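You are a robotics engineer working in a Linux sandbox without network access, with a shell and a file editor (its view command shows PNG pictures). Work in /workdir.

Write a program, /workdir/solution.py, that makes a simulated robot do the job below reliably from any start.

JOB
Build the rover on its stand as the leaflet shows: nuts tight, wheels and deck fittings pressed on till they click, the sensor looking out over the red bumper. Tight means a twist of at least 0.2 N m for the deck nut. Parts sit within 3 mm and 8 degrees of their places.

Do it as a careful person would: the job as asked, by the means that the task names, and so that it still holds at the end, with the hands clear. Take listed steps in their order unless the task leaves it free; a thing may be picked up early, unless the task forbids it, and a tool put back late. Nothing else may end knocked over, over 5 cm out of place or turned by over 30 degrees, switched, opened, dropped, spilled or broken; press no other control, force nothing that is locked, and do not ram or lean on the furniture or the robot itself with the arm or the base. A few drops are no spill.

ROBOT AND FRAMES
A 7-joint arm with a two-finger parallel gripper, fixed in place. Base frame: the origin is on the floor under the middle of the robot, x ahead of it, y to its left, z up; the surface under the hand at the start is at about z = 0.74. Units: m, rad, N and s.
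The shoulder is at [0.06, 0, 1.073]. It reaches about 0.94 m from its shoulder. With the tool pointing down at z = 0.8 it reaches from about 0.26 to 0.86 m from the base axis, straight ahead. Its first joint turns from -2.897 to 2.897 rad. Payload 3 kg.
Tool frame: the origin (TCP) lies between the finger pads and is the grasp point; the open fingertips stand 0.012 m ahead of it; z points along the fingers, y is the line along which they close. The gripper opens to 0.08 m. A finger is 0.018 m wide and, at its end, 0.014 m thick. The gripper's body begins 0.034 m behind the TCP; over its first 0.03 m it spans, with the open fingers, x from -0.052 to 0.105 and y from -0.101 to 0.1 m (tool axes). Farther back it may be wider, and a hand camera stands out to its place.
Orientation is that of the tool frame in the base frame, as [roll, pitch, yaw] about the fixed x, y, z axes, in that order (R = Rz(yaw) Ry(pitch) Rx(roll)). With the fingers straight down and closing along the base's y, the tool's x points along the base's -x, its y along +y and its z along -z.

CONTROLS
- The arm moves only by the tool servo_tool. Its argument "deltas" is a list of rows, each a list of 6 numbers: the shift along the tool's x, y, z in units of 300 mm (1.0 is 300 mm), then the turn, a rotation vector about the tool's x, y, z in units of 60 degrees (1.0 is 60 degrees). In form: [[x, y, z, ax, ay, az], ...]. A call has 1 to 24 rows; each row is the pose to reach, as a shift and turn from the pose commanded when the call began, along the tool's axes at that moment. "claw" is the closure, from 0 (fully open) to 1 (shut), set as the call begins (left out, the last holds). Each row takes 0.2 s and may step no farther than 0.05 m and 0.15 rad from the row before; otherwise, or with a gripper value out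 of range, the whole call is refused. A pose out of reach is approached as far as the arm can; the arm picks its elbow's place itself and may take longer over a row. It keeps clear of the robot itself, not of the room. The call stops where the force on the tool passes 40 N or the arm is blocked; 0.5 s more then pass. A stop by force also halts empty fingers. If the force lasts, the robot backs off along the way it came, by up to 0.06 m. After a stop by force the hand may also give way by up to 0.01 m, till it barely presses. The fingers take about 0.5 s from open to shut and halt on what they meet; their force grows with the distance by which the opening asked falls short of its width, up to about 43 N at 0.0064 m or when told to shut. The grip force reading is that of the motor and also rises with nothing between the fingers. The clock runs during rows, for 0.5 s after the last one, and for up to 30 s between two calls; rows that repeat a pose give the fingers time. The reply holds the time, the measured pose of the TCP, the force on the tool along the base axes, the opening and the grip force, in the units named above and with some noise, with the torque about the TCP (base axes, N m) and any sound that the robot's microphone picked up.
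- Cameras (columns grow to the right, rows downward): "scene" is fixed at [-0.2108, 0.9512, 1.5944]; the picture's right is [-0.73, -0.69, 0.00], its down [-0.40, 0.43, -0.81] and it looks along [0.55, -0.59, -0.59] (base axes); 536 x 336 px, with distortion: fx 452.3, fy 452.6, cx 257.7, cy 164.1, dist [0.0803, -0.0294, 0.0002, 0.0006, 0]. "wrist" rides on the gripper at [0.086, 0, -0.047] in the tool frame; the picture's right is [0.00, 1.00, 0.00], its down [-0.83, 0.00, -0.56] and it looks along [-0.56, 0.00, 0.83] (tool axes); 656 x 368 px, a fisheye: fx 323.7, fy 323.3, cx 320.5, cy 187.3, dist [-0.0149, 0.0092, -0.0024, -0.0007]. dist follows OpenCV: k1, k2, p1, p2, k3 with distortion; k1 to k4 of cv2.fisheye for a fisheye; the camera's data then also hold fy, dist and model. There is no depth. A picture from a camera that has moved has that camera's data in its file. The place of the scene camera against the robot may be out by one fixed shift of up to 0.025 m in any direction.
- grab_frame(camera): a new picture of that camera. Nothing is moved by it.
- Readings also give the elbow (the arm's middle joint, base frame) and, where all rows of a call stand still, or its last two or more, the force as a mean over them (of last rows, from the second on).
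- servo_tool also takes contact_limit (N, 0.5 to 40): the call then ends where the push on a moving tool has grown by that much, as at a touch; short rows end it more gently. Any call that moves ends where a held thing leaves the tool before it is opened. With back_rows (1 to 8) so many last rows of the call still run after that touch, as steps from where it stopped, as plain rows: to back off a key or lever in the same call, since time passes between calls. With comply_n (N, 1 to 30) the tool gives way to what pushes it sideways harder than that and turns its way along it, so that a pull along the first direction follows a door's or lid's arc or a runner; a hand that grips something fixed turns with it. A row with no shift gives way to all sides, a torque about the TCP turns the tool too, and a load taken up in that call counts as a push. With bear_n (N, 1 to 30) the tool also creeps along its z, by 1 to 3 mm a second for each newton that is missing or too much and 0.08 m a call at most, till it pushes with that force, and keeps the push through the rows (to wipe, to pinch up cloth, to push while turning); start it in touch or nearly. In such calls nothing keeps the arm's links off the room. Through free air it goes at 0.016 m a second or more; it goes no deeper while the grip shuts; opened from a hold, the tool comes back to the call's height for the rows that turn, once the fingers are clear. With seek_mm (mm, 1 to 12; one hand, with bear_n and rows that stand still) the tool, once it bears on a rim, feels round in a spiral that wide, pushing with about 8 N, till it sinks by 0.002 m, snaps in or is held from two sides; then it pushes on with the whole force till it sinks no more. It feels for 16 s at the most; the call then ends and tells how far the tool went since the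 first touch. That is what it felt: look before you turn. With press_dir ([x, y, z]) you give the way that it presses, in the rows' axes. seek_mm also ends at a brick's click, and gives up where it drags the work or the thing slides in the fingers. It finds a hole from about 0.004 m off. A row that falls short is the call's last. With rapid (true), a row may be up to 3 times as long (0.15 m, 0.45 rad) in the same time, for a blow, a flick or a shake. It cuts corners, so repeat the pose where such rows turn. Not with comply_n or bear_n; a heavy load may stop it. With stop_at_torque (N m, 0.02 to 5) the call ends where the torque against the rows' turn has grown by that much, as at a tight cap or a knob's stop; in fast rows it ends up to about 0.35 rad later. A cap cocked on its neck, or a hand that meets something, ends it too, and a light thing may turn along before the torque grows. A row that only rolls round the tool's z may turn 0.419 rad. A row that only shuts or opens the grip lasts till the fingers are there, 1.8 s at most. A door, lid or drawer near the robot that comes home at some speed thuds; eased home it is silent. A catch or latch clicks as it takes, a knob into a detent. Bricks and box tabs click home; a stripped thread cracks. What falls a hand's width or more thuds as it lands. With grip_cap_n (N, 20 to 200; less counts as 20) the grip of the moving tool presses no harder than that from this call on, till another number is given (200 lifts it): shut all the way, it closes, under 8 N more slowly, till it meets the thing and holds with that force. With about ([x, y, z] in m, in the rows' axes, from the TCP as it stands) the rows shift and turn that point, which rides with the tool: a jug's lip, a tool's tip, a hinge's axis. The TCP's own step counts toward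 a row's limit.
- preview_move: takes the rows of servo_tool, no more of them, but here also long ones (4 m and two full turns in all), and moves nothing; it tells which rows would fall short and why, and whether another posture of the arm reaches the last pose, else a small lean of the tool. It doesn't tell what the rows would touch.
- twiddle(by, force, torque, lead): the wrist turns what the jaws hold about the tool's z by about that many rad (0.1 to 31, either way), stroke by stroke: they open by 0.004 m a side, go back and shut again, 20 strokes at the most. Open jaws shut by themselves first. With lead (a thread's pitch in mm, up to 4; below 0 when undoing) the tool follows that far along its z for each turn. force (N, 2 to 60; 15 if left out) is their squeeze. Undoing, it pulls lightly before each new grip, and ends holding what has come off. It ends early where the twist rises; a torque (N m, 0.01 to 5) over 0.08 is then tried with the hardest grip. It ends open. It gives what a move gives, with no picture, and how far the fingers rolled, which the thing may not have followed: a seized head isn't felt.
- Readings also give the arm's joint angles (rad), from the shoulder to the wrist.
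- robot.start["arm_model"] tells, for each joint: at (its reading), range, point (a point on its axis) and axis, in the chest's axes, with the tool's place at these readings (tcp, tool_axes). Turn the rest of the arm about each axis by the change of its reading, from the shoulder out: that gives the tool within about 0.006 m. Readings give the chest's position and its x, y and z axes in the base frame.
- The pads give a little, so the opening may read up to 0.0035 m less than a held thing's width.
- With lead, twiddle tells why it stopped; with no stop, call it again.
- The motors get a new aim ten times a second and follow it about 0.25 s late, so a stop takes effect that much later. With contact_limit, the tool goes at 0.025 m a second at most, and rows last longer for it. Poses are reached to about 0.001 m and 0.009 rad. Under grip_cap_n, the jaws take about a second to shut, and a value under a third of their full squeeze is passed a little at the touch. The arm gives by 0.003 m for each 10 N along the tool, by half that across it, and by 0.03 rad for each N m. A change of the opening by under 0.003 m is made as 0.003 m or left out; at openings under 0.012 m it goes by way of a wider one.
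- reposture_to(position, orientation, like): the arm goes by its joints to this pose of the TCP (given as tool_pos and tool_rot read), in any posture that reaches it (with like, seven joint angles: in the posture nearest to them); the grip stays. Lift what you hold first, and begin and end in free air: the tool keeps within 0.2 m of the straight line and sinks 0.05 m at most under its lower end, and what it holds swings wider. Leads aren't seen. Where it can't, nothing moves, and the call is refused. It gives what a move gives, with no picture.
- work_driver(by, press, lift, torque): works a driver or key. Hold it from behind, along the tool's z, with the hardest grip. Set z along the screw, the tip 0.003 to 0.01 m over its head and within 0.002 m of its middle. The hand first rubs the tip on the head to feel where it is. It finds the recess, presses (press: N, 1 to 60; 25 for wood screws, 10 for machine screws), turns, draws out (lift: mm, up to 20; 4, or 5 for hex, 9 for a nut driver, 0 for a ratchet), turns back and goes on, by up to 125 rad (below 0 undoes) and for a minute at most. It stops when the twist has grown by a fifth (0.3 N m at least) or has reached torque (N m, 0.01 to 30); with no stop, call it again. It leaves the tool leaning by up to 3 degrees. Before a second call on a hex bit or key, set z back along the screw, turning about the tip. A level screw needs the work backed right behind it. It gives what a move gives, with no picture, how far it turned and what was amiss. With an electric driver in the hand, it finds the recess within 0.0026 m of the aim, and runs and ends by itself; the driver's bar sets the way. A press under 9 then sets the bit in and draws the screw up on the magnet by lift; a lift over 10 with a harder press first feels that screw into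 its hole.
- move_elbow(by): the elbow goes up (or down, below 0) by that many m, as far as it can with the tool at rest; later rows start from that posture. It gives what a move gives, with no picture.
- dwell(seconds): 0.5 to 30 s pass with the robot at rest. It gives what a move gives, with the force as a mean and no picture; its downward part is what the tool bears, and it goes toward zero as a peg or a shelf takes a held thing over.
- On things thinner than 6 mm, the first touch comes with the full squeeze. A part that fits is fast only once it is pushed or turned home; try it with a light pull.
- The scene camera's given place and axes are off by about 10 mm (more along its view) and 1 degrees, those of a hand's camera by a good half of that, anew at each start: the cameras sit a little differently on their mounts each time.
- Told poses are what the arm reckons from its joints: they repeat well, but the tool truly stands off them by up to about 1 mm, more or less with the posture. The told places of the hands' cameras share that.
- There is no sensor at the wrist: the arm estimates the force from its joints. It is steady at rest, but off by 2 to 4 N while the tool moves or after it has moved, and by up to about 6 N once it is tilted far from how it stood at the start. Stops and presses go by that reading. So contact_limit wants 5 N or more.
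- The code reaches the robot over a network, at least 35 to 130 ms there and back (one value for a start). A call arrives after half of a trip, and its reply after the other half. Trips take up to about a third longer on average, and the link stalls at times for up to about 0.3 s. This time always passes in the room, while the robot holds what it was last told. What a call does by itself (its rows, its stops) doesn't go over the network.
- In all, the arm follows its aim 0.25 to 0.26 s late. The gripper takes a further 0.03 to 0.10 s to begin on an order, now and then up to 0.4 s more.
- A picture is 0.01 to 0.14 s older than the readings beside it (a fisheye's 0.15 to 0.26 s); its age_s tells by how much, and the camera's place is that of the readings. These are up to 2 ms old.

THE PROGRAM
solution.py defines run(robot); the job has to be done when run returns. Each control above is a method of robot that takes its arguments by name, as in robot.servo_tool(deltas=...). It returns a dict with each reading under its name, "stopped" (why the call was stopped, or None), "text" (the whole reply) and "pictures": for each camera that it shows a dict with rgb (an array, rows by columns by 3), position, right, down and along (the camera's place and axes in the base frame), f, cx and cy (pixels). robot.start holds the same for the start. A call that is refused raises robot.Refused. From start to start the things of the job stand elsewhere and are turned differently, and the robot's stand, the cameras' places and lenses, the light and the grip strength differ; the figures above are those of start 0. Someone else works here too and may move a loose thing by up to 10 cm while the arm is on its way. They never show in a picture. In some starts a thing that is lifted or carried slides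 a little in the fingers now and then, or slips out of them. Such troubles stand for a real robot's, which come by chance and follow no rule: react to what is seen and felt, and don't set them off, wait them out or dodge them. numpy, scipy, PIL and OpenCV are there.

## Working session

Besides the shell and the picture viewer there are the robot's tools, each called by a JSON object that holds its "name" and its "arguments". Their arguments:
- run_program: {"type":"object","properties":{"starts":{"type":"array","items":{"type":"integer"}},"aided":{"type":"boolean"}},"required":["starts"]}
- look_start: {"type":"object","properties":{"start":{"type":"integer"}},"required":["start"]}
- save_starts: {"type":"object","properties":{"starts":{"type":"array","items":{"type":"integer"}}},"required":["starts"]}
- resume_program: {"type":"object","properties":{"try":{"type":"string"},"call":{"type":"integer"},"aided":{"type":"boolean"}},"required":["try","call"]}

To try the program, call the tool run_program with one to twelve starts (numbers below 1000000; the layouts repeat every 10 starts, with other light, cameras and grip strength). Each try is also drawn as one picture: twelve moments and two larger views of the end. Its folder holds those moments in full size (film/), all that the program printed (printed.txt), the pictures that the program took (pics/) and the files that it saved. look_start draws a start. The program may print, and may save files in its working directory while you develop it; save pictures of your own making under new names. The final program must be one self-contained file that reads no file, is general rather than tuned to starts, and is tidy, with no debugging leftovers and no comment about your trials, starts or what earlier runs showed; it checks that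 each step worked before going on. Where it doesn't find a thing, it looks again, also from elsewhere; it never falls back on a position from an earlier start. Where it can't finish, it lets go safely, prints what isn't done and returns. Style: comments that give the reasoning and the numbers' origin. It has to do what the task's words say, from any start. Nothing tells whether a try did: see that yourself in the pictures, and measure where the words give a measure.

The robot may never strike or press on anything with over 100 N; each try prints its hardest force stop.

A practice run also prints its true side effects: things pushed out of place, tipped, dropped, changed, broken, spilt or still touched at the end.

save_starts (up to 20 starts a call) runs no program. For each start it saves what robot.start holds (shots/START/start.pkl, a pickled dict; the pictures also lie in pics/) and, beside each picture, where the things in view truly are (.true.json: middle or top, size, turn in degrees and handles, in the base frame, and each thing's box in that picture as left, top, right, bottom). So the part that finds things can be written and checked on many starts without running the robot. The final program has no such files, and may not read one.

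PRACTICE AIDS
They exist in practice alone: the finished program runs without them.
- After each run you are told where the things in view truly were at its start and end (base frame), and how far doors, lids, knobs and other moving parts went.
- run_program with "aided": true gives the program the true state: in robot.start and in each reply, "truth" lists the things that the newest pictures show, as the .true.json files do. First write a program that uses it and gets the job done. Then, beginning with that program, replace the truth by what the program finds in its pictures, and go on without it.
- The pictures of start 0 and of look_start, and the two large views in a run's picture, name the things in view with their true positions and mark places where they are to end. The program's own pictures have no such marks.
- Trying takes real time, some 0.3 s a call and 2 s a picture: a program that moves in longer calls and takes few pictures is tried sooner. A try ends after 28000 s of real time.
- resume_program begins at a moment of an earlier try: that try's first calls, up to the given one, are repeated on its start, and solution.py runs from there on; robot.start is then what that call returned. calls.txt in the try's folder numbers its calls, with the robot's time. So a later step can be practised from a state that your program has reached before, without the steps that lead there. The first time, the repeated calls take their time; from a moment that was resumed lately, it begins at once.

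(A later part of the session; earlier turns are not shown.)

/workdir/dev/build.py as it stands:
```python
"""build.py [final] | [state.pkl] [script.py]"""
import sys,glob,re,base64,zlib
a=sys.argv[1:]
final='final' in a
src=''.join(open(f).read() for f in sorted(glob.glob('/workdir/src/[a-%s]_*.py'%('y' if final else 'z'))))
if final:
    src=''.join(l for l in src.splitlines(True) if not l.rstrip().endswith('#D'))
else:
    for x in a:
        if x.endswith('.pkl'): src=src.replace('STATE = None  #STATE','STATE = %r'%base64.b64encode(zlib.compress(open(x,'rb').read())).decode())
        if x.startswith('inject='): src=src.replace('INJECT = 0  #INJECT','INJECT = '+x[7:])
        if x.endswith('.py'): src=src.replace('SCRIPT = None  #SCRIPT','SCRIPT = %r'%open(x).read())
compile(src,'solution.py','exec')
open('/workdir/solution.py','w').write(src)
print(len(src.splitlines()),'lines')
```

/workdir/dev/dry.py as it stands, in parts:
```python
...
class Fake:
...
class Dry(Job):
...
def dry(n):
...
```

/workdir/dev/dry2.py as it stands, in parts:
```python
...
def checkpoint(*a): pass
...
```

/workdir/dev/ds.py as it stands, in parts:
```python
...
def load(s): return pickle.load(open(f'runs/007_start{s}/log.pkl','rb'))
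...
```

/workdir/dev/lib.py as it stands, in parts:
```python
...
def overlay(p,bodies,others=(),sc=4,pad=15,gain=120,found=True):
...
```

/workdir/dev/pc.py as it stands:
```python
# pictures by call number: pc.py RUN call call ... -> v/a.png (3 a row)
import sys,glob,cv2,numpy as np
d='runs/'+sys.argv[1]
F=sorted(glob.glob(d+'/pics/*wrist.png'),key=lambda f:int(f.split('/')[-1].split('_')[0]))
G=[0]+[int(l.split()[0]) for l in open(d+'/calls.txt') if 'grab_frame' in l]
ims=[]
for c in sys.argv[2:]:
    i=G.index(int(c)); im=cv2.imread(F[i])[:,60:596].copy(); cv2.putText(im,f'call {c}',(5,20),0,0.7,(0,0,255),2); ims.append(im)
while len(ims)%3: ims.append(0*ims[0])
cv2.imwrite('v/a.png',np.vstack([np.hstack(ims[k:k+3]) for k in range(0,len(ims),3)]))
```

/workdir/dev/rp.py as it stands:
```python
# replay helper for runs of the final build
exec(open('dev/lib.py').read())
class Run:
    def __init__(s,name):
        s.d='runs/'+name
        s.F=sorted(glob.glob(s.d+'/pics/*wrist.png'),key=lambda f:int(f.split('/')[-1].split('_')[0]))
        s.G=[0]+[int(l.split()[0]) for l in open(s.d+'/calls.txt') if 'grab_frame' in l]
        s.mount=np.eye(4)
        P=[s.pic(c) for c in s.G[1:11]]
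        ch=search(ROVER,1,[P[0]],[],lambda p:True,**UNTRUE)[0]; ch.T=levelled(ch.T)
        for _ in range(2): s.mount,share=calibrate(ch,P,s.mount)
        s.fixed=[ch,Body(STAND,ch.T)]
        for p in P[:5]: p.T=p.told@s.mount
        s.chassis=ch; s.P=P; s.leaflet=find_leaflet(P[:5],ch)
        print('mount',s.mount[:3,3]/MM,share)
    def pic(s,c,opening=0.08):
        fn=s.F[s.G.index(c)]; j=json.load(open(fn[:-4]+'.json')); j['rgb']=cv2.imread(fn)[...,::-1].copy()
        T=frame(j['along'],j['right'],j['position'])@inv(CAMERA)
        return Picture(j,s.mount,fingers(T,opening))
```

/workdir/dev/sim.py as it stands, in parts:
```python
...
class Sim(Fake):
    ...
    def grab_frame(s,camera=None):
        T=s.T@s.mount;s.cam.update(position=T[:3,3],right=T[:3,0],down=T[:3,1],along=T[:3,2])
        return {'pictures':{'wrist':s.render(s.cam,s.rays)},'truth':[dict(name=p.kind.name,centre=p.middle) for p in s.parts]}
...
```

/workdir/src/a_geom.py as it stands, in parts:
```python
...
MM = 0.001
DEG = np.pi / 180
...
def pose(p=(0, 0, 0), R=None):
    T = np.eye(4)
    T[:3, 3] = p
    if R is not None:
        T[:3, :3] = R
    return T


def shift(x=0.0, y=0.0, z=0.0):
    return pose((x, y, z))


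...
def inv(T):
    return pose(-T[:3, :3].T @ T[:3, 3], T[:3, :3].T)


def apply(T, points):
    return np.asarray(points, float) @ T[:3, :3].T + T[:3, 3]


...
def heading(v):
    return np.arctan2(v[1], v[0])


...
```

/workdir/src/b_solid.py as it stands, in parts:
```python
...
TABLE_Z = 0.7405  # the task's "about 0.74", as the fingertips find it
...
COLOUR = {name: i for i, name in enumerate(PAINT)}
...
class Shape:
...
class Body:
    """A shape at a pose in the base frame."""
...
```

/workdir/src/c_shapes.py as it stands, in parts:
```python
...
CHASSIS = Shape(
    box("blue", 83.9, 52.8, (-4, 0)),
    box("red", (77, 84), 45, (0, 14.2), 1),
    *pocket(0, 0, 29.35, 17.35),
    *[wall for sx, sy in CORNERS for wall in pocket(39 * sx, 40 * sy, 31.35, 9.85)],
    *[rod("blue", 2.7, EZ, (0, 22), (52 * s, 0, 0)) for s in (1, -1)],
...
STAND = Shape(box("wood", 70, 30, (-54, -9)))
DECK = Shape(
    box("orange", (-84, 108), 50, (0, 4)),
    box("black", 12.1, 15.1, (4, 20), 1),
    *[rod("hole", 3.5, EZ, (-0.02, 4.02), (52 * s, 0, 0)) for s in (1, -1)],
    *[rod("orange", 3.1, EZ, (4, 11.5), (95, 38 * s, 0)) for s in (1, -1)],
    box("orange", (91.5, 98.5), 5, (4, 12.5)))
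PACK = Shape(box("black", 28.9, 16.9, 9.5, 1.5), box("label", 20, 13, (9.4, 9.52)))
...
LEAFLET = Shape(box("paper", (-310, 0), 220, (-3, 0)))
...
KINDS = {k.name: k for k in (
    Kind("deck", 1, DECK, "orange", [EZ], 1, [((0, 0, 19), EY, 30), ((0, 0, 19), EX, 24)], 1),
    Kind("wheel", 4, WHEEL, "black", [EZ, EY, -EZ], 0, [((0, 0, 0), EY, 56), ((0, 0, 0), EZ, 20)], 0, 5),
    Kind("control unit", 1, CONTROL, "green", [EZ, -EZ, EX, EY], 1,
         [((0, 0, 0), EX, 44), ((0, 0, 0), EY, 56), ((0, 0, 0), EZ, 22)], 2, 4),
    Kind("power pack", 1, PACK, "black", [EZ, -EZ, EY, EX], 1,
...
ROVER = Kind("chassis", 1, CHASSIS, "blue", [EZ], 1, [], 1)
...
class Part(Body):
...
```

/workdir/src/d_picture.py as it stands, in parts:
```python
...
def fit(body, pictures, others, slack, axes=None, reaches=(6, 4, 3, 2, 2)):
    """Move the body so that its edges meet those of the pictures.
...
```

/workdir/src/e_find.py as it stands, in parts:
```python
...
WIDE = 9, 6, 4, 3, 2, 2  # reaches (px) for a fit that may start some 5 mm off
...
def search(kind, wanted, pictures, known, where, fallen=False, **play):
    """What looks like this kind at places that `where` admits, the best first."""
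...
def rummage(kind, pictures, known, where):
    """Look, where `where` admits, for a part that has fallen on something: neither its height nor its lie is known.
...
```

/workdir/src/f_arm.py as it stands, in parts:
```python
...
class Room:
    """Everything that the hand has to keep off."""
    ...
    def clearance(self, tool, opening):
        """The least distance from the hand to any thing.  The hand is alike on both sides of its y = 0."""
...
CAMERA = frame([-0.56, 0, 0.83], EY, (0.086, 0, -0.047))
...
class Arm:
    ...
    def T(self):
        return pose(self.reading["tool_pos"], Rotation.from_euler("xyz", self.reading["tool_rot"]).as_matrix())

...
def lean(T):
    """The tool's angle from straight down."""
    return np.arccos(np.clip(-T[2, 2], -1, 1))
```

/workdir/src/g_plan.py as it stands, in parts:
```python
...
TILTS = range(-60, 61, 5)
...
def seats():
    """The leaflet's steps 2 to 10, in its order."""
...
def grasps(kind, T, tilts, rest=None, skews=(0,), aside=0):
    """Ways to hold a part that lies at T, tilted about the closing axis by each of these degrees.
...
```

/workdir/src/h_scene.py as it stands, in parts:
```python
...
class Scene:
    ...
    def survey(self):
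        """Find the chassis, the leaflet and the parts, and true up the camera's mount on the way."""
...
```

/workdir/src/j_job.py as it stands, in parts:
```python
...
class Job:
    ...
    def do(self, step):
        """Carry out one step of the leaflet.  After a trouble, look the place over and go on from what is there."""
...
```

```bash
cd /workdir && export OMP_NUM_THREADS=1; cat > dev/u1.py <<'E'
exec(open('dev/rp.py').read())
r=Run('028_start60232')
C=r.chassis.T
print('chassis',C[:3,3],heading(C[:,0])/DEG)
pics=[r.pic(c) for c in (132,134,136,138,141,144)]
k=KINDS['motor']
spot=np.r_[apply(C,[0,-0.045,0])[:2],TABLE_Z]
found=search(k,1,pics,r.fixed,lambda s:np.linalg.norm((s-spot)[...,:2],axis=-1)<0.05,True)
for p in found: print('search',p.score,p.share,(inv(C)@p.T)[:3,:]*[1,1,1,1000])
p2=rummage(k,pics,r.fixed,lambda s:np.linalg.norm((s-spot)[...,:2],axis=-1)<0.06)
if p2: print('rummage',p2.score,p2.share,(inv(C)@p2.T)[:3,:]*[1,1,1,1000])
pickle.dump(dict(C=C,lf=r.leaflet.T,T=[p.T for p in found]+([p2.T] if p2 else [])),open('v/u1.pkl','wb'))
best=max(found+([p2] if p2 else []),key=lambda p:p.score)
ims=[cv2.resize(overlay(p,[best],r.fixed,pad=40),(500,400)) for p in pics]
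cv2.imwrite('v/a.png',np.vstack([np.hstack(ims[:3]),np.hstack(ims[3:])])[...,::-1])
E
timeout 400 python3 dev/u1.py
```

```text
mount [ 1.177  2.796 -7.37 ] 0.8999303958298269
chassis [0.337 0.449 0.795] -134.96465329741855
search 0.2838373542021649 0.5322099313716998 [[  0.969  -0.245  -0.      1.09 ]
 [ -0.245  -0.969   0.    -43.906]
 [ -0.     -0.     -1.    -42.894]]
rummage 0.40532398848065904 0.7118401406259025 [[ -1.     -0.011   0.003  38.393]
 [  0.011  -1.     -0.028 -39.304]
 [  0.003  -0.028   1.     11.22 ]]
```

View /workdir/v/a.png

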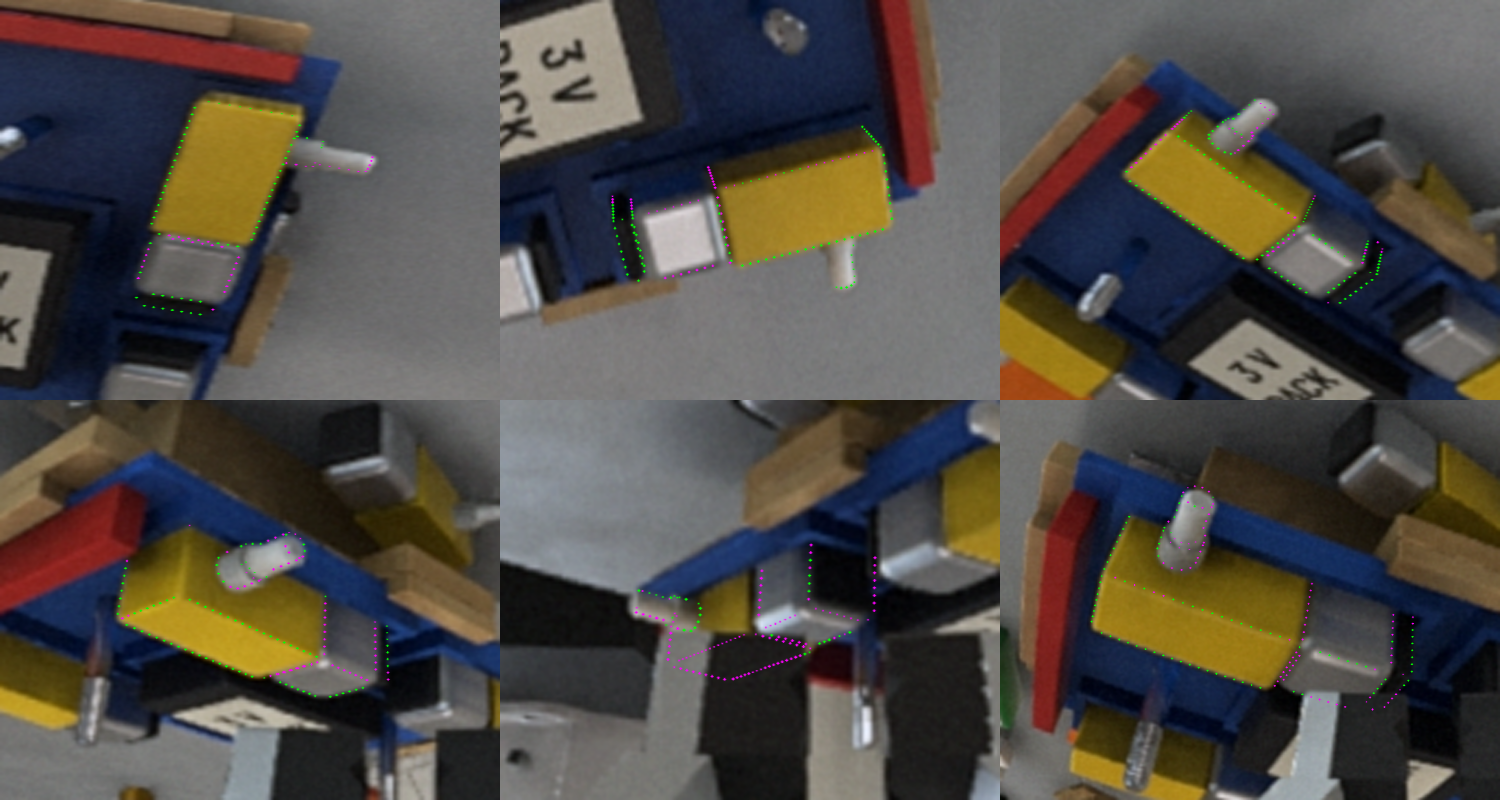

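```bash
cd /workdir && python3 dev/pc.py 028_start60232 132 134 136 138 141 144 && cp v/a.png v/b.png
```

```text
(no output)
```

```bash
cd /workdir && export OMP_NUM_THREADS=1; cat > dev/u2.py <<'E'
import sys; sys.argv=['x']
exec(open('dev/dry.py').read())
D=pickle.load(open('v/u1.pkl','rb'));C=D['C'];T=D['T'][0]
job=Dry(Fake());sc=job.scene
sc.chassis=Part(ROVER,C);sc.leaflet=Body(LEAFLET,D['lf']);sc.fixed=[sc.chassis,Body(STAND,C)]
S=seats()
for z in S[0]+[S[1][i] for i in (0,1,3)]:
    p=Part(z.kind,C@z.T);p.fitted=True;sc.parts.append(p)
m=Part(KINDS['motor'],T);sc.parts.append(m)
room=sc.room(m)
k=m.kind
rest=max(k.rests,key=lambda R:(R@k.alike)[:,2,:3].dot(T[2,:3]).max())
G=grasps(k,T,TILTS,rest,(0,-40,-20,20,40))
print(len(G))
res=[]
for g in G:
    tool=T@g.hold
    # signed clearance
    c=room.clearance(tool,g.width+7*MM)
    res.append((c,g))
res.sort(key=lambda r:-r[0])
for c,g in res[:10]:
    tool=T@g.hold
    print(round(c/MM,1),g.width,lean(tool)/DEG,apply(inv(C),tool[:3,3])/MM,(inv(C)@tool)[:3,1],(inv(C)@tool)[:3,2], Room([Body(k.shape,T)],None).clearance(tool,g.width+6*MM)/MM)
E
timeout 400 python3 dev/u2.py
```

```text
1216
0.3 0.06379361819465804 55.00000003226678 [  1.141 -48.841 -35.511] [ 0.995  0.101 -0.   ] [-0.083  0.815 -0.574] 2.9999188084088884
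0.2 0.06379361819465804 50.000000038667196 [  1.109 -48.524 -37.685] [ 0.995  0.101 -0.   ] [-0.078  0.762 -0.643] 2.999985892668688
0.0 0.019 35.00000003127373 [ -1.334 -43.293 -37.302] [-0.245 -0.969 -0.   ] [-0.556  0.141 -0.819] 0.09411598008698084
0.0 0.019 35.00000003127373 [  2.003 -44.136 -37.302] [-0.245 -0.969 -0.   ] [-0.556  0.141 -0.819] 2.465728440359509
0.0 0.019 35.00000003127373 [ -1.334 -43.293 -37.302] [-0.245 -0.969 -0.   ] [-0.556  0.141 -0.819] 0.09411598008698084
0.0 0.019 35.00000003127373 [ -1.334 -43.293 -33.894] [-0.245 -0.969 -0.   ] [-0.556  0.141 -0.819] 1.2818862228095151
0.0 0.019 30.000000037928626 [ -1.334 -43.293 -37.401] [-0.245 -0.969 -0.   ] [-0.485  0.123 -0.866] 0.0
0.0 0.019 30.000000037928626 [  1.575 -44.028 -37.401] [-0.245 -0.969 -0.   ] [-0.485  0.123 -0.866] 2.3403371328216123
0.0 0.019 30.000000037928626 [ -1.334 -43.293 -37.401] [-0.245 -0.969 -0.   ] [-0.485  0.123 -0.866] 0.0
0.0 0.019 30.000000037928626 [ -1.334 -43.293 -33.894] [-0.245 -0.969 -0.   ] [-0.485  0.123 -0.866] 0.5681018367787364
```

```bash
cd /workdir && sed -n 18,125p runs/028_start60909/calls.txt | awk '{printf "%s(%s)%s ", $1,$2,($4=="grab_frame"?"P":"")}'; echo
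```

```text
18(31.9)P 19(34.5) 20(35.2)P 21(69.8) 22(72.0) 23(72.8)P 24(76.3) 25(77.8) 26(79.8) 27(86.3) 28(88.0) 29(90.0) 30(90.8) 31(91.6) 32(93.0) 33(95.9) 34(96.7)P 35(100.0) 36(101.0) 37(102.5) 38(108.7) 39(109.5)P 40(110.6) 41(112.0) 42(113.2) 43(130.0) 44(130.9) 45(131.7) 46(137.2) 47(139.4) 48(140.7) 49(141.5) 50(142.5) 51(143.9) 52(147.0) 53(147.8)P 54(150.5) 55(151.3)P 56(155.9) 57(156.7)P 58(167.0) 59(167.8)P 60(171.2) 61(172.2) 62(173.1) 63(174.5) 64(177.4) 65(178.2)P 66(180.7) 67(181.5)P 68(185.8) 69(186.6)P 70(193.2) 71(193.9)P 72(197.3) 73(198.8) 74(200.3) 75(205.4) 76(207.1) 77(209.1) 78(209.9) 79(210.9) 80(212.2) 81(216.0) 82(216.7)P 83(220.3) 84(221.8) 85(223.3) 86(226.4) 87(227.1)P 88(228.2) 89(230.0) 90(231.2) 91(243.2) 92(244.2) 93(245.0) 94(247.9) 95(250.1) 96(251.5) 97(252.3) 98(253.2) 99(254.6) 100(256.8) 101(257.6)P 102(260.2) 103(261.0)P 104(265.4) 105(266.2)P 106(276.2) 107(276.9)P 108(280.3) 109(281.8) 110(283.4) 111(287.0) 112(287.8)P 113(289.0) 114(290.9) 115(292.1) 116(308.9) 117(309.7) 118(310.6) 119(311.4) 120(314.8) 121(317.0) 122(318.2) 123(319.0) 124(320.0) 125(321.4) 
```

```bash
cd /workdir && python3 dev/pc.py 028_start60909 23 34 39 53 59 71 82 87 112
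```

```text
(no output)
```

View /workdir/v/a.png

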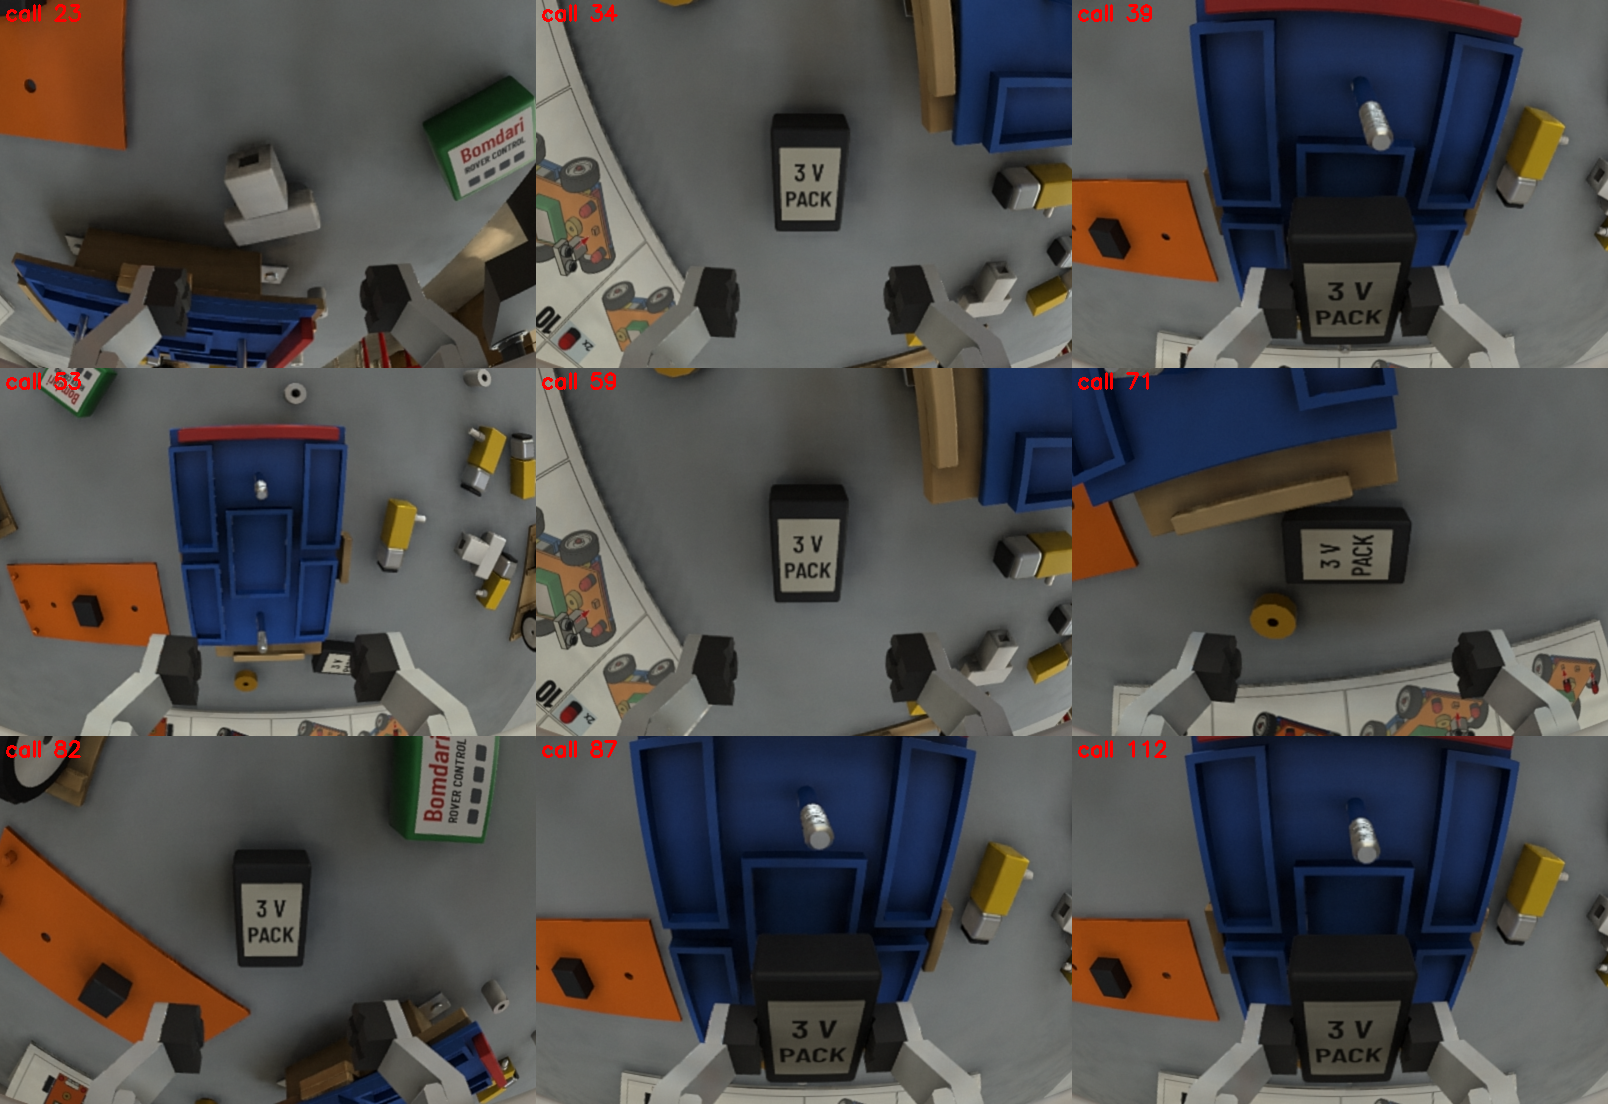

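```bash
cd /workdir && cat > dev/s_pack.py <<'E'
scene.survey()
checkpoint(job,"survey")
job.do(job.steps[0])
E
python3 dev/build.py dev/s_pack.py
```

```text
2467 lines
```

{"name": "run_program", "arguments": {"starts": [60909], "aided": true}}

```text
start 60909: the program ran to its end; ended at 127 s after 47 calls; force stops 0; side effects: none; picture: runs/029_start60909/film.png
truly, at the start (base frame, m): power pack middle [0.519, 0.601, 0.749], turned -147.0 degrees; drive motor middle [0.393, 0.535, 0.751], turned 38.0 degrees; drive motor middle [0.24, 0.58, 0.751], turned -123.0 degrees; drive motor middle [0.291, 0.53, 0.751], turned 26.0 degrees; drive motor middle [0.34, 0.659, 0.751], turned -151.0 degrees; rover deck middle [0.666, 0.36, 0.75], turned 44.0 degrees; spacer middle [0.378, 0.385, 0.751], turned 111.0 degrees; spacer middle [0.244, 0.476, 0.751], turned 176.0 degrees; rover wheel middle [0.268, 0.691, 0.773], turned 58.0 degrees; rover wheel middle [0.592, 0.127, 0.773], turned 60.0 degrees; rover wheel middle [0.321, 0.776, 0.773], turned 58.0 degrees; rover wheel middle [0.642, 0.214, 0.773], turned 60.0 degrees; deck nut middle [0.676, 0.1, 0.747], turned 123.0 degrees; beacon light middle [0.752, 0.242, 0.748], turned 171.0 degrees; deck nut middle [0.614, 0.55, 0.747], turned 143.0 degrees; beacon light middle [0.781, 0.205, 0.748], turned -38.0 degrees
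truly, at the end (base frame, m): power pack middle [0.478, 0.449, 0.803], turned 135.0 degrees; drive motor middle [0.393, 0.535, 0.751], turned 38.0 degrees; drive motor middle [0.24, 0.58, 0.751], turned -123.0 degrees; drive motor middle [0.291, 0.53, 0.751], turned 26.0 degrees; drive motor middle [0.34, 0.659, 0.751], turned -151.0 degrees; rover deck middle [0.666, 0.36, 0.75], turned 44.0 degrees; spacer middle [0.378, 0.385, 0.751], turned 111.0 degrees; spacer middle [0.244, 0.476, 0.751], turned 176.0 degrees; rover wheel middle [0.268, 0.691, 0.773], turned 58.0 degrees; rover wheel middle [0.592, 0.127, 0.773], turned 60.0 degrees; rover wheel middle [0.321, 0.776, 0.773], turned 58.0 degrees; rover wheel middle [0.642, 0.214, 0.773], turned 60.0 degrees; deck nut middle [0.676, 0.1, 0.747], turned 123.0 degrees; beacon light middle [0.752, 0.242, 0.748], turned 171.0 degrees; deck nut middle [0.614, 0.55, 0.747], turned 143.0 degrees; beacon light middle [0.781, 0.205, 0.748], turned -38.0 degrees
```

```bash
cd /workdir && cp v/cand_028.py solution.py; cut -c1-330 runs/029_start60909/log.txt; sed -n 18,50p runs/029_start60909/calls.txt | awk '{printf "%s(%s)%s ", $1,$2,($4=="grab_frame"?"P":"")}'
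```

```text
[2 t2 c3] chassis [0.498  0.459  0.7945] [np.float64(0.6100538843772348)]
[20 t34 c17] mount [-5.0134  6.4651 -6.0049] [-6.0548 -0.3313  2.0457] 0.8866 [0.4778 0.448  0.7945]
[20 t34 c18] gather deck [np.float64(0.77)]
[20 t34 c21] gather wheel [np.float64(0.63), np.float64(0.62), np.float64(0.59), np.float64(0.58)]
[20 t34 c21] gather control unit [np.float64(0.63)]
[20 t34 c21] gather power pack [np.float64(0.72)]
[20 t34 c27] gather motor [np.float64(0.6), np.float64(0.59), np.float64(0.53), np.float64(0.51), np.float64(0.18)]
[20 t34 c27] gather nut [np.float64(0.66), np.float64(0.6)]
[20 t34 c27] gather beacon [np.float64(0.63), np.float64(0.6)]
[20 t34 c28] gather sensor [np.float64(0.8)]
[20 t34 c29] gather spacer [np.float64(0.62), np.float64(0.52)]
[21 t58 c29] == CHECKPOINT 21 survey
[21 t58 c46] MOVE sensor [0.5059 0.3506 0.7512] cost 6.4175 to [0.3707 0.5852 0.7511] [-0.9976  0.      0.0698]
[24 t82 c46] confirm sensor [0.61] 0.8783 [ 0.03  0.21 -0.03] [ 0.81  0.04 -0.08] truth spacer off [128.  -34.3   0.1] yaw 111.0 tilt 0
[26 t88 c46] gripped sensor 0.0214 0.0433 [-1.44 -0.32 -0.6 ] [ 0.09 -0.    0.24] [0.4 1.1 0.9] lean 9.9671
[30 t99 c48]     servo_tool deltas=7 contact_limit=7 F [-1.3, -1.3, 0.1] M [0.1, -0.18, 0.06] w 0.0214 ['stopped in row 7: TOUCH']
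[30 t99 c48] put sensor [ 0.89 -1.28  0.28] [-0.33  0.08 -0.46]
[34 t104 c48] == CHECKPOINT 34 power pack
[34 t104 c49] FIT power pack [0.5202 0.6004 0.7502] cost 1.4009
[36 t106 c50] confirm power pack [0.85] 0.9218 [ 0.34  0.32 -0.1 ] [-0.01  0.07  0.01] truth power pack off [ 0.8 -0.5  1.1] yaw -147.0 tilt 0
[38 t112 c50] gripped power pack 0.0334 0.034 [ 0.01 -0.4  -0.58] [ 0.22 -0.07  0.05] [-0.8 -0.6  1.1] lean 0.1228
[41 t118 c52] in hand power pack 0.7876 0.7876 -1.0937 0.0334 truth power pack off [ 0.7 -0.1 -0.1] yaw 135.0 tilt 0
[41 t118 c52] rover 0.7659 413.3766 [ 0.07 -0.06  0.  ] [-0.   -0.    0.24] truth power pack off [ -1.3  -1.  -26.2] yaw 135.0 tilt 0
[43 t123 c52]     servo_tool deltas=8 contact_limit=10 F [-0.2, -0.4, 1.1] M [0.03, 0.1, -0.07] w 0.0334 ['stopped in row 8: TOUCH']
[43 t123 c52]    short -0.309 [-0.2  -0.45  0.  ] [-0.32 -0.1   0.03]
[43 t123 c52]    short -0.309 [-0.2  -0.45  0.  ] [-0.32 -0.1   0.03]
[43 t123 c52]    short -0.309 [-0.2  -0.45  0.  ] [-0.32 -0.1   0.03]
[46 t125 c52] seated power pack 0.8802 176.3254 [ 0.5  -1.06  0.11] [ 0.04  0.33 -0.01] truth power pack off [-0.3 -1.   1. ] yaw 135.0 tilt 0
[47 t127 c52] == CHECKPOINT 47 power pack
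[47 t127 c52] end; pictures 14
18(32.1)P 19(34.4) 20(35.1)P 21(58.4) 22(80.4) 23(82.4) 24(83.1)P 25(86.5) 26(87.7) 27(89.7) 28(95.7) 29(97.3) 30(99.4) 31(100.2) 32(101.2) 33(102.5) 34(103.6) 35(106.3) 36(107.1)P 37(110.6) 38(111.6) 39(113.2) 40(118.5) 41(119.3)P 42(120.6) 43(123.0) 44(123.9) 45(125.3) 46(126.1)P 47(127.3) 
```

```bash
cd /workdir && export OMP_NUM_THREADS=1; cat > dev/u3.py <<'E'
exec(open('dev/rp.py').read())
r=Run('028_start60909')
C=r.chassis.T
print('chassis',C[:3,3],heading(C[:,0])/DEG)
PL=Shape(*[s for s in CHASSIS.solids if s.colour!=COLOUR['wood']])
WD=Shape(*[s for s in CHASSIS.solids if s.colour==COLOUR['wood']])
ims=[]
for c in (20,34,39,53,55,57,59,65,67,69,71,87,101,103,105,112):
    held=c in (39,87,112)
    p=r.pic(c,0.034 if held else 0.08)
    tool=p.told@inv(CAMERA)
    oth=[Body(PACK,tool@inv(pose((0,0,0.011),np.diag([-1,1,-1]))))] if held else []
    best=None
    for dx,dy in ((0,0),(5,0),(-5,0),(0,5),(0,-5)):
        b=Body(PL,C@shift(dx*MM,dy*MM))
        sh,w=fit(b,[p],oth+[Body(WD,C)],np.r_[[4*MM]*3,[3*DEG]*3],reaches=WIDE)
        if best is None or sh>best[0]: best=sh,w,b
    print(c,round(best[0],2),round(best[1]),mm(inv(C)@best[2].T), 'tool',mm(inv(C)@tool) if held else '')
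E
timeout 500 python3 dev/u3.py;  sed -n 125,150p runs/028_start60909/calls.txt | awk '{printf "%s(%s)%s ", $1,$2,($4=="grab_frame"?"P":"")}'
```

```text
mount [-4.967  6.45  -6.013] 0.8836543326666952
chassis [0.478 0.448 0.795] -135.08115991891685
20 0.92 483 [ 0.02  0.05 -0.04] [ 0.05  0.01 -0.03] tool 
34 0.9 130 [ 2.86 -0.17  4.14] [ 2.13 -1.85 -2.56] tool 
39 0.82 380 [ 2.26 -0.3   4.87] [ 2.35 -1.67 -2.68] tool [ 0.11  0.93 54.02] [-179.86   -0.39    0.99]
53 0.89 524 [10.74  3.99  4.84] [ 2.46 -1.91 -1.51] tool 
55 0.91 606 [10.5   3.93  4.98] [ 2.26 -1.93 -1.47] tool 
57 0.52 514 [-1.41  4.38  4.46] [ 2.65 -1.96 -1.54] tool 
59 0.54 114 [2.3  4.   3.48] [ 1.67 -1.99 -1.45] tool 
65 0.48 199 [2.35 4.3  3.87] [ 2.43 -0.98 -1.28] tool 
67 0.65 257 [6.11 3.32 1.07] [ 1.11 -0.61 -1.83] tool 
69 0.52 517 [-0.36  5.9   2.38] [ 3.21 -1.55 -1.23] tool 
71 0.12 141 [-0.5  -5.95  0.54] [-0.9   1.58  1.12] tool 
87 0.48 393 [3.11 4.28 4.83] [ 2.37 -1.81 -1.55] tool [-0.69  0.76 52.43] [179.98  -0.32  -0.07]
101 0.89 531 [ 7.48 -1.12  3.17] [ 0.08 -2.16 -0.06] tool 
103 0.9 561 [ 7.37 -0.99  2.9 ] [-0.11 -2.14  0.  ] tool 
105 0.89 543 [ 7.38 -0.77  3.18] [ 0.25 -2.18 -0.08] tool 
112 0.79 363 [ 7.46 -1.16  3.04] [ 0.07 -2.03 -0.05] tool [ 0.15  1.1  53.4 ] [-179.88    0.1    -0.18]
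125(321.4) 126(323.7) 127(324.5)P 128(326.9) 129(327.6)P 130(331.7) 131(332.4)P 132(343.9) 133(344.7)P 134(348.3) 135(349.8) 136(351.5) 137(355.6) 138(356.4)P 139(357.8) 140(359.8) 141(361.0) 142(366.7) 143(367.9) 144(369.3) 145(370.1)P 146(374.2) 147(375.0)P 148(378.4) 149(379.9) 150(381.5) 
```

```bash
cd /workdir && cat > solution.py <<'E'
import cv2
def run(robot):
    s=robot.start
    print({k:s[k] for k in ('tool_pos','tool_rot','grip_width','force')}); print(s['text'][-400:])
    for c in ('wrist','scene'):
        robot.grab_frame(camera=c)
E
```

```text
(no output)
```

{"name": "resume_program", "arguments": {"try": "028_start60909", "call": 26}}

```text
start 60909: the program ran to its end; ended at 80 s after 2 calls; force stops 0; side effects: rover sensor is still touched; picture: runs/030_start60909/film.png
truly, at the start (base frame, m): power pack middle [0.519, 0.601, 0.749], turned -147.0 degrees; drive motor middle [0.393, 0.535, 0.751], turned 38.0 degrees; drive motor middle [0.24, 0.58, 0.751], turned -123.0 degrees; drive motor middle [0.291, 0.53, 0.751], turned 26.0 degrees; drive motor middle [0.34, 0.659, 0.751], turned -151.0 degrees; rover deck middle [0.666, 0.36, 0.75], turned 44.0 degrees; spacer middle [0.378, 0.385, 0.751], turned 111.0 degrees; spacer middle [0.244, 0.476, 0.751], turned 176.0 degrees; rover wheel middle [0.268, 0.691, 0.773], turned 58.0 degrees; rover wheel middle [0.592, 0.127, 0.773], turned 60.0 degrees; rover wheel middle [0.321, 0.776, 0.773], turned 58.0 degrees; rover wheel middle [0.642, 0.214, 0.773], turned 60.0 degrees; deck nut middle [0.676, 0.1, 0.747], turned 123.0 degrees; beacon light middle [0.752, 0.242, 0.748], turned 171.0 degrees; deck nut middle [0.614, 0.55, 0.747], turned 143.0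 degrees; beacon light middle [0.781, 0.205, 0.748], turned -38.0 degrees
truly, at the end (base frame, m): power pack middle [0.519, 0.601, 0.749], turned -147.0 degrees; drive motor middle [0.393, 0.535, 0.751], turned 38.0 degrees; drive motor middle [0.24, 0.58, 0.751], turned -123.0 degrees; drive motor middle [0.291, 0.53, 0.751], turned 26.0 degrees; drive motor middle [0.34, 0.659, 0.751], turned -151.0 degrees; rover deck middle [0.666, 0.36, 0.75], turned 44.0 degrees; spacer middle [0.244, 0.476, 0.751], turned 176.0 degrees; rover wheel middle [0.268, 0.691, 0.773], turned 58.0 degrees; rover wheel middle [0.592, 0.127, 0.773], turned 60.0 degrees; rover wheel middle [0.321, 0.776, 0.773], turned 58.0 degrees; rover wheel middle [0.642, 0.214, 0.773], turned 60.0 degrees; deck nut middle [0.676, 0.1, 0.747], turned 123.0 degrees; beacon light middle [0.752, 0.242, 0.748], turned 171.0 degrees; deck nut middle [0.614, 0.55, 0.747], turned 143.0 degrees; beacon light middle [0.781, 0.205, 0.748], turned -38.0 degrees; control unit middle [0.476, 0.239, 0.751], turned -87.0 degrees
{'tool_pos': [0.5133, 0.3419, 0.8259], 'tool_rot': [3.141, 0.182, -0.616], 'grip_width': 0.0222, 'force': [0.3, -0.3, -2.7]}
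3, 0.3419, 0.8259]
tool_rot: [3.141, 0.182, -0.616]
force: [0.3, -0.3, -2.7]
wrist_torque: [0.11, 0.14, -0.07]
grip_width: 0.0222
grasp_force: 27.3
joint angles: [0.363, 0.487, 0.253, 2.103, 0.089, 0.632, -2.009]
elbow: [0.257, 0.0969, 1.315]
joints allow a turn about the tool's z of: [4.712, -2.269]
chest position: [0.0, -0.0, 1.073]
chest axes: [[1.0, 0.0, 0.0], [0.0, 1.0, 0.0], [0.0, 0.0, 1.0]]
```

```bash
cd /workdir; ls runs | tail -2; d=runs/$(ls runs | tail -1); cat $d/printed.txt; ls $d/pics | grep png | tail -4; cp v/cand_028.py solution.py
```

```text
029_start60909
030_start60909
{'tool_pos': [0.5133, 0.3419, 0.8259], 'tool_rot': [3.141, 0.182, -0.616], 'grip_width': 0.0222, 'force': [0.3, -0.3, -2.7]}
3, 0.3419, 0.8259]
tool_rot: [3.141, 0.182, -0.616]
force: [0.3, -0.3, -2.7]
wrist_torque: [0.11, 0.14, -0.07]
grip_width: 0.0222
grasp_force: 27.3
joint angles: [0.363, 0.487, 0.253, 2.103, 0.089, 0.632, -2.009]
elbow: [0.257, 0.0969, 1.315]
joints allow a turn about the tool's z of: [4.712, -2.269]
chest position: [0.0, -0.0, 1.073]
chest axes: [[1.0, 0.0, 0.0], [0.0, 1.0, 0.0], [0.0, 0.0, 1.0]]
035_wrist.png
036_scene.png
```

```bash
cd /workdir && python3 - <<'E'
import cv2,numpy as np,glob
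d='runs/030_start60909/pics/'
a=cv2.imread(d+'035_wrist.png');b=cv2.imread(d+'036_scene.png')
F=sorted(glob.glob('runs/028_start60909/pics/*wrist.png'),key=lambda f:int(f.split('/')[-1].split('_')[0]))
c=cv2.imread(F[11])
b=cv2.resize(b[60:230,120:423],(656,368),interpolation=cv2.INTER_CUBIC)
im=np.vstack([np.hstack([c,a]),np.hstack([b,0*b])])
cv2.imwrite('v/a.png',cv2.resize(im,None,fx=1.25,fy=1.25,interpolation=cv2.INTER_CUBIC))
E
```

```text
(no output)
```

View /workdir/v/a.png

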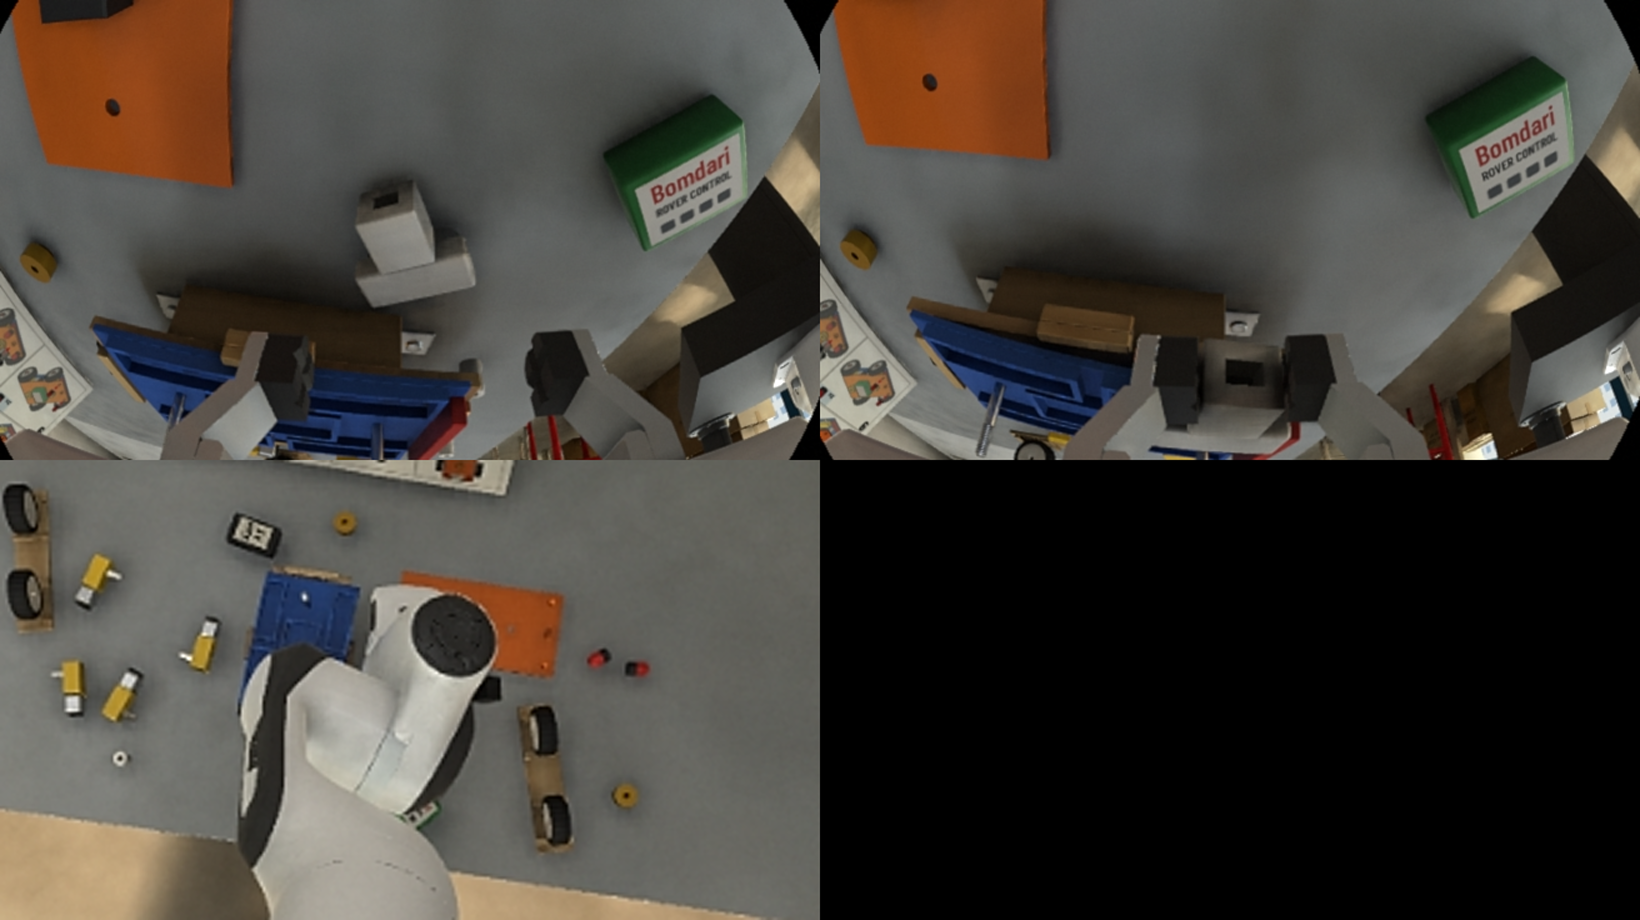

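```bash
cd /workdir && export OMP_NUM_THREADS=1; nproc; cat > dev/u4.py <<'E'
exec(open('dev/rp.py').read())
name=sys.argv[1]
r=Run(name)
C=r.chassis.T
S=seats()
parts=[Part(z.kind,C@z.T) for st in S for z in st]
deck=[p for p in parts if p.kind.name=='deck'][0]
p=r.pic(r.G[-1])
ALL=Shape(*DECK.solids)
best=None
for dx,dy in ((0,0),(4,0),(-4,0),(0,4),(0,-4)):
    b=Body(DECK,deck.T@shift(dx*MM,dy*MM))
    sh,w=fit(b,[p],[q for q in parts if q is not deck],np.r_[[4*MM]*3,[3*DEG]*3],reaches=WIDE)
    if best is None or sh>best[0]: best=sh,w,b
print(name,'deck at end',round(best[0],2),round(best[1]),mm(inv(deck.T)@best[2].T))
E
for r in $(ls runs | grep ^028_ | grep -v 60232); do echo $r; done | xargs -P 4 -I{} sh -c 'timeout 400 python3 dev/u4.py {} | tail -1'
```

```text
1
028_start60343 deck at end 0.95 157 [-0.95  0.4   0.17] [-0.06 -0.47 -0.29]
028_start60121 deck at end 0.92 148 [-0.07  0.17 -0.01] [ 0.16 -0.05 -1.71]
028_start60010 deck at end 0.92 168 [-0.52 -0.97  0.19] [-0.23 -0.67 -0.03]
028_start60454 deck at end 0.95 152 [-0.64  0.04  0.46] [ 0.05 -0.35 -0.99]
028_start60565 deck at end 0.95 154 [0.62 0.19 0.32] [-0.2  -0.38 -1.28]
028_start60676 deck at end 0.94 155 [-0.31  1.09  0.35] [ 0.06 -0.57 -0.56]
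028_start60787 deck at end 0.97 153 [-0.18 -0.59 -0.  ] [-0.12  0.17 -0.17]
028_start60898 deck at end 0.97 157 [-0.33  0.56  0.43] [ 0.05 -0.06  0.65]
028_start60909 deck at end 0.95 156 [-0.51  0.38  0.49] [ 0.04 -0.47  0.72]
```

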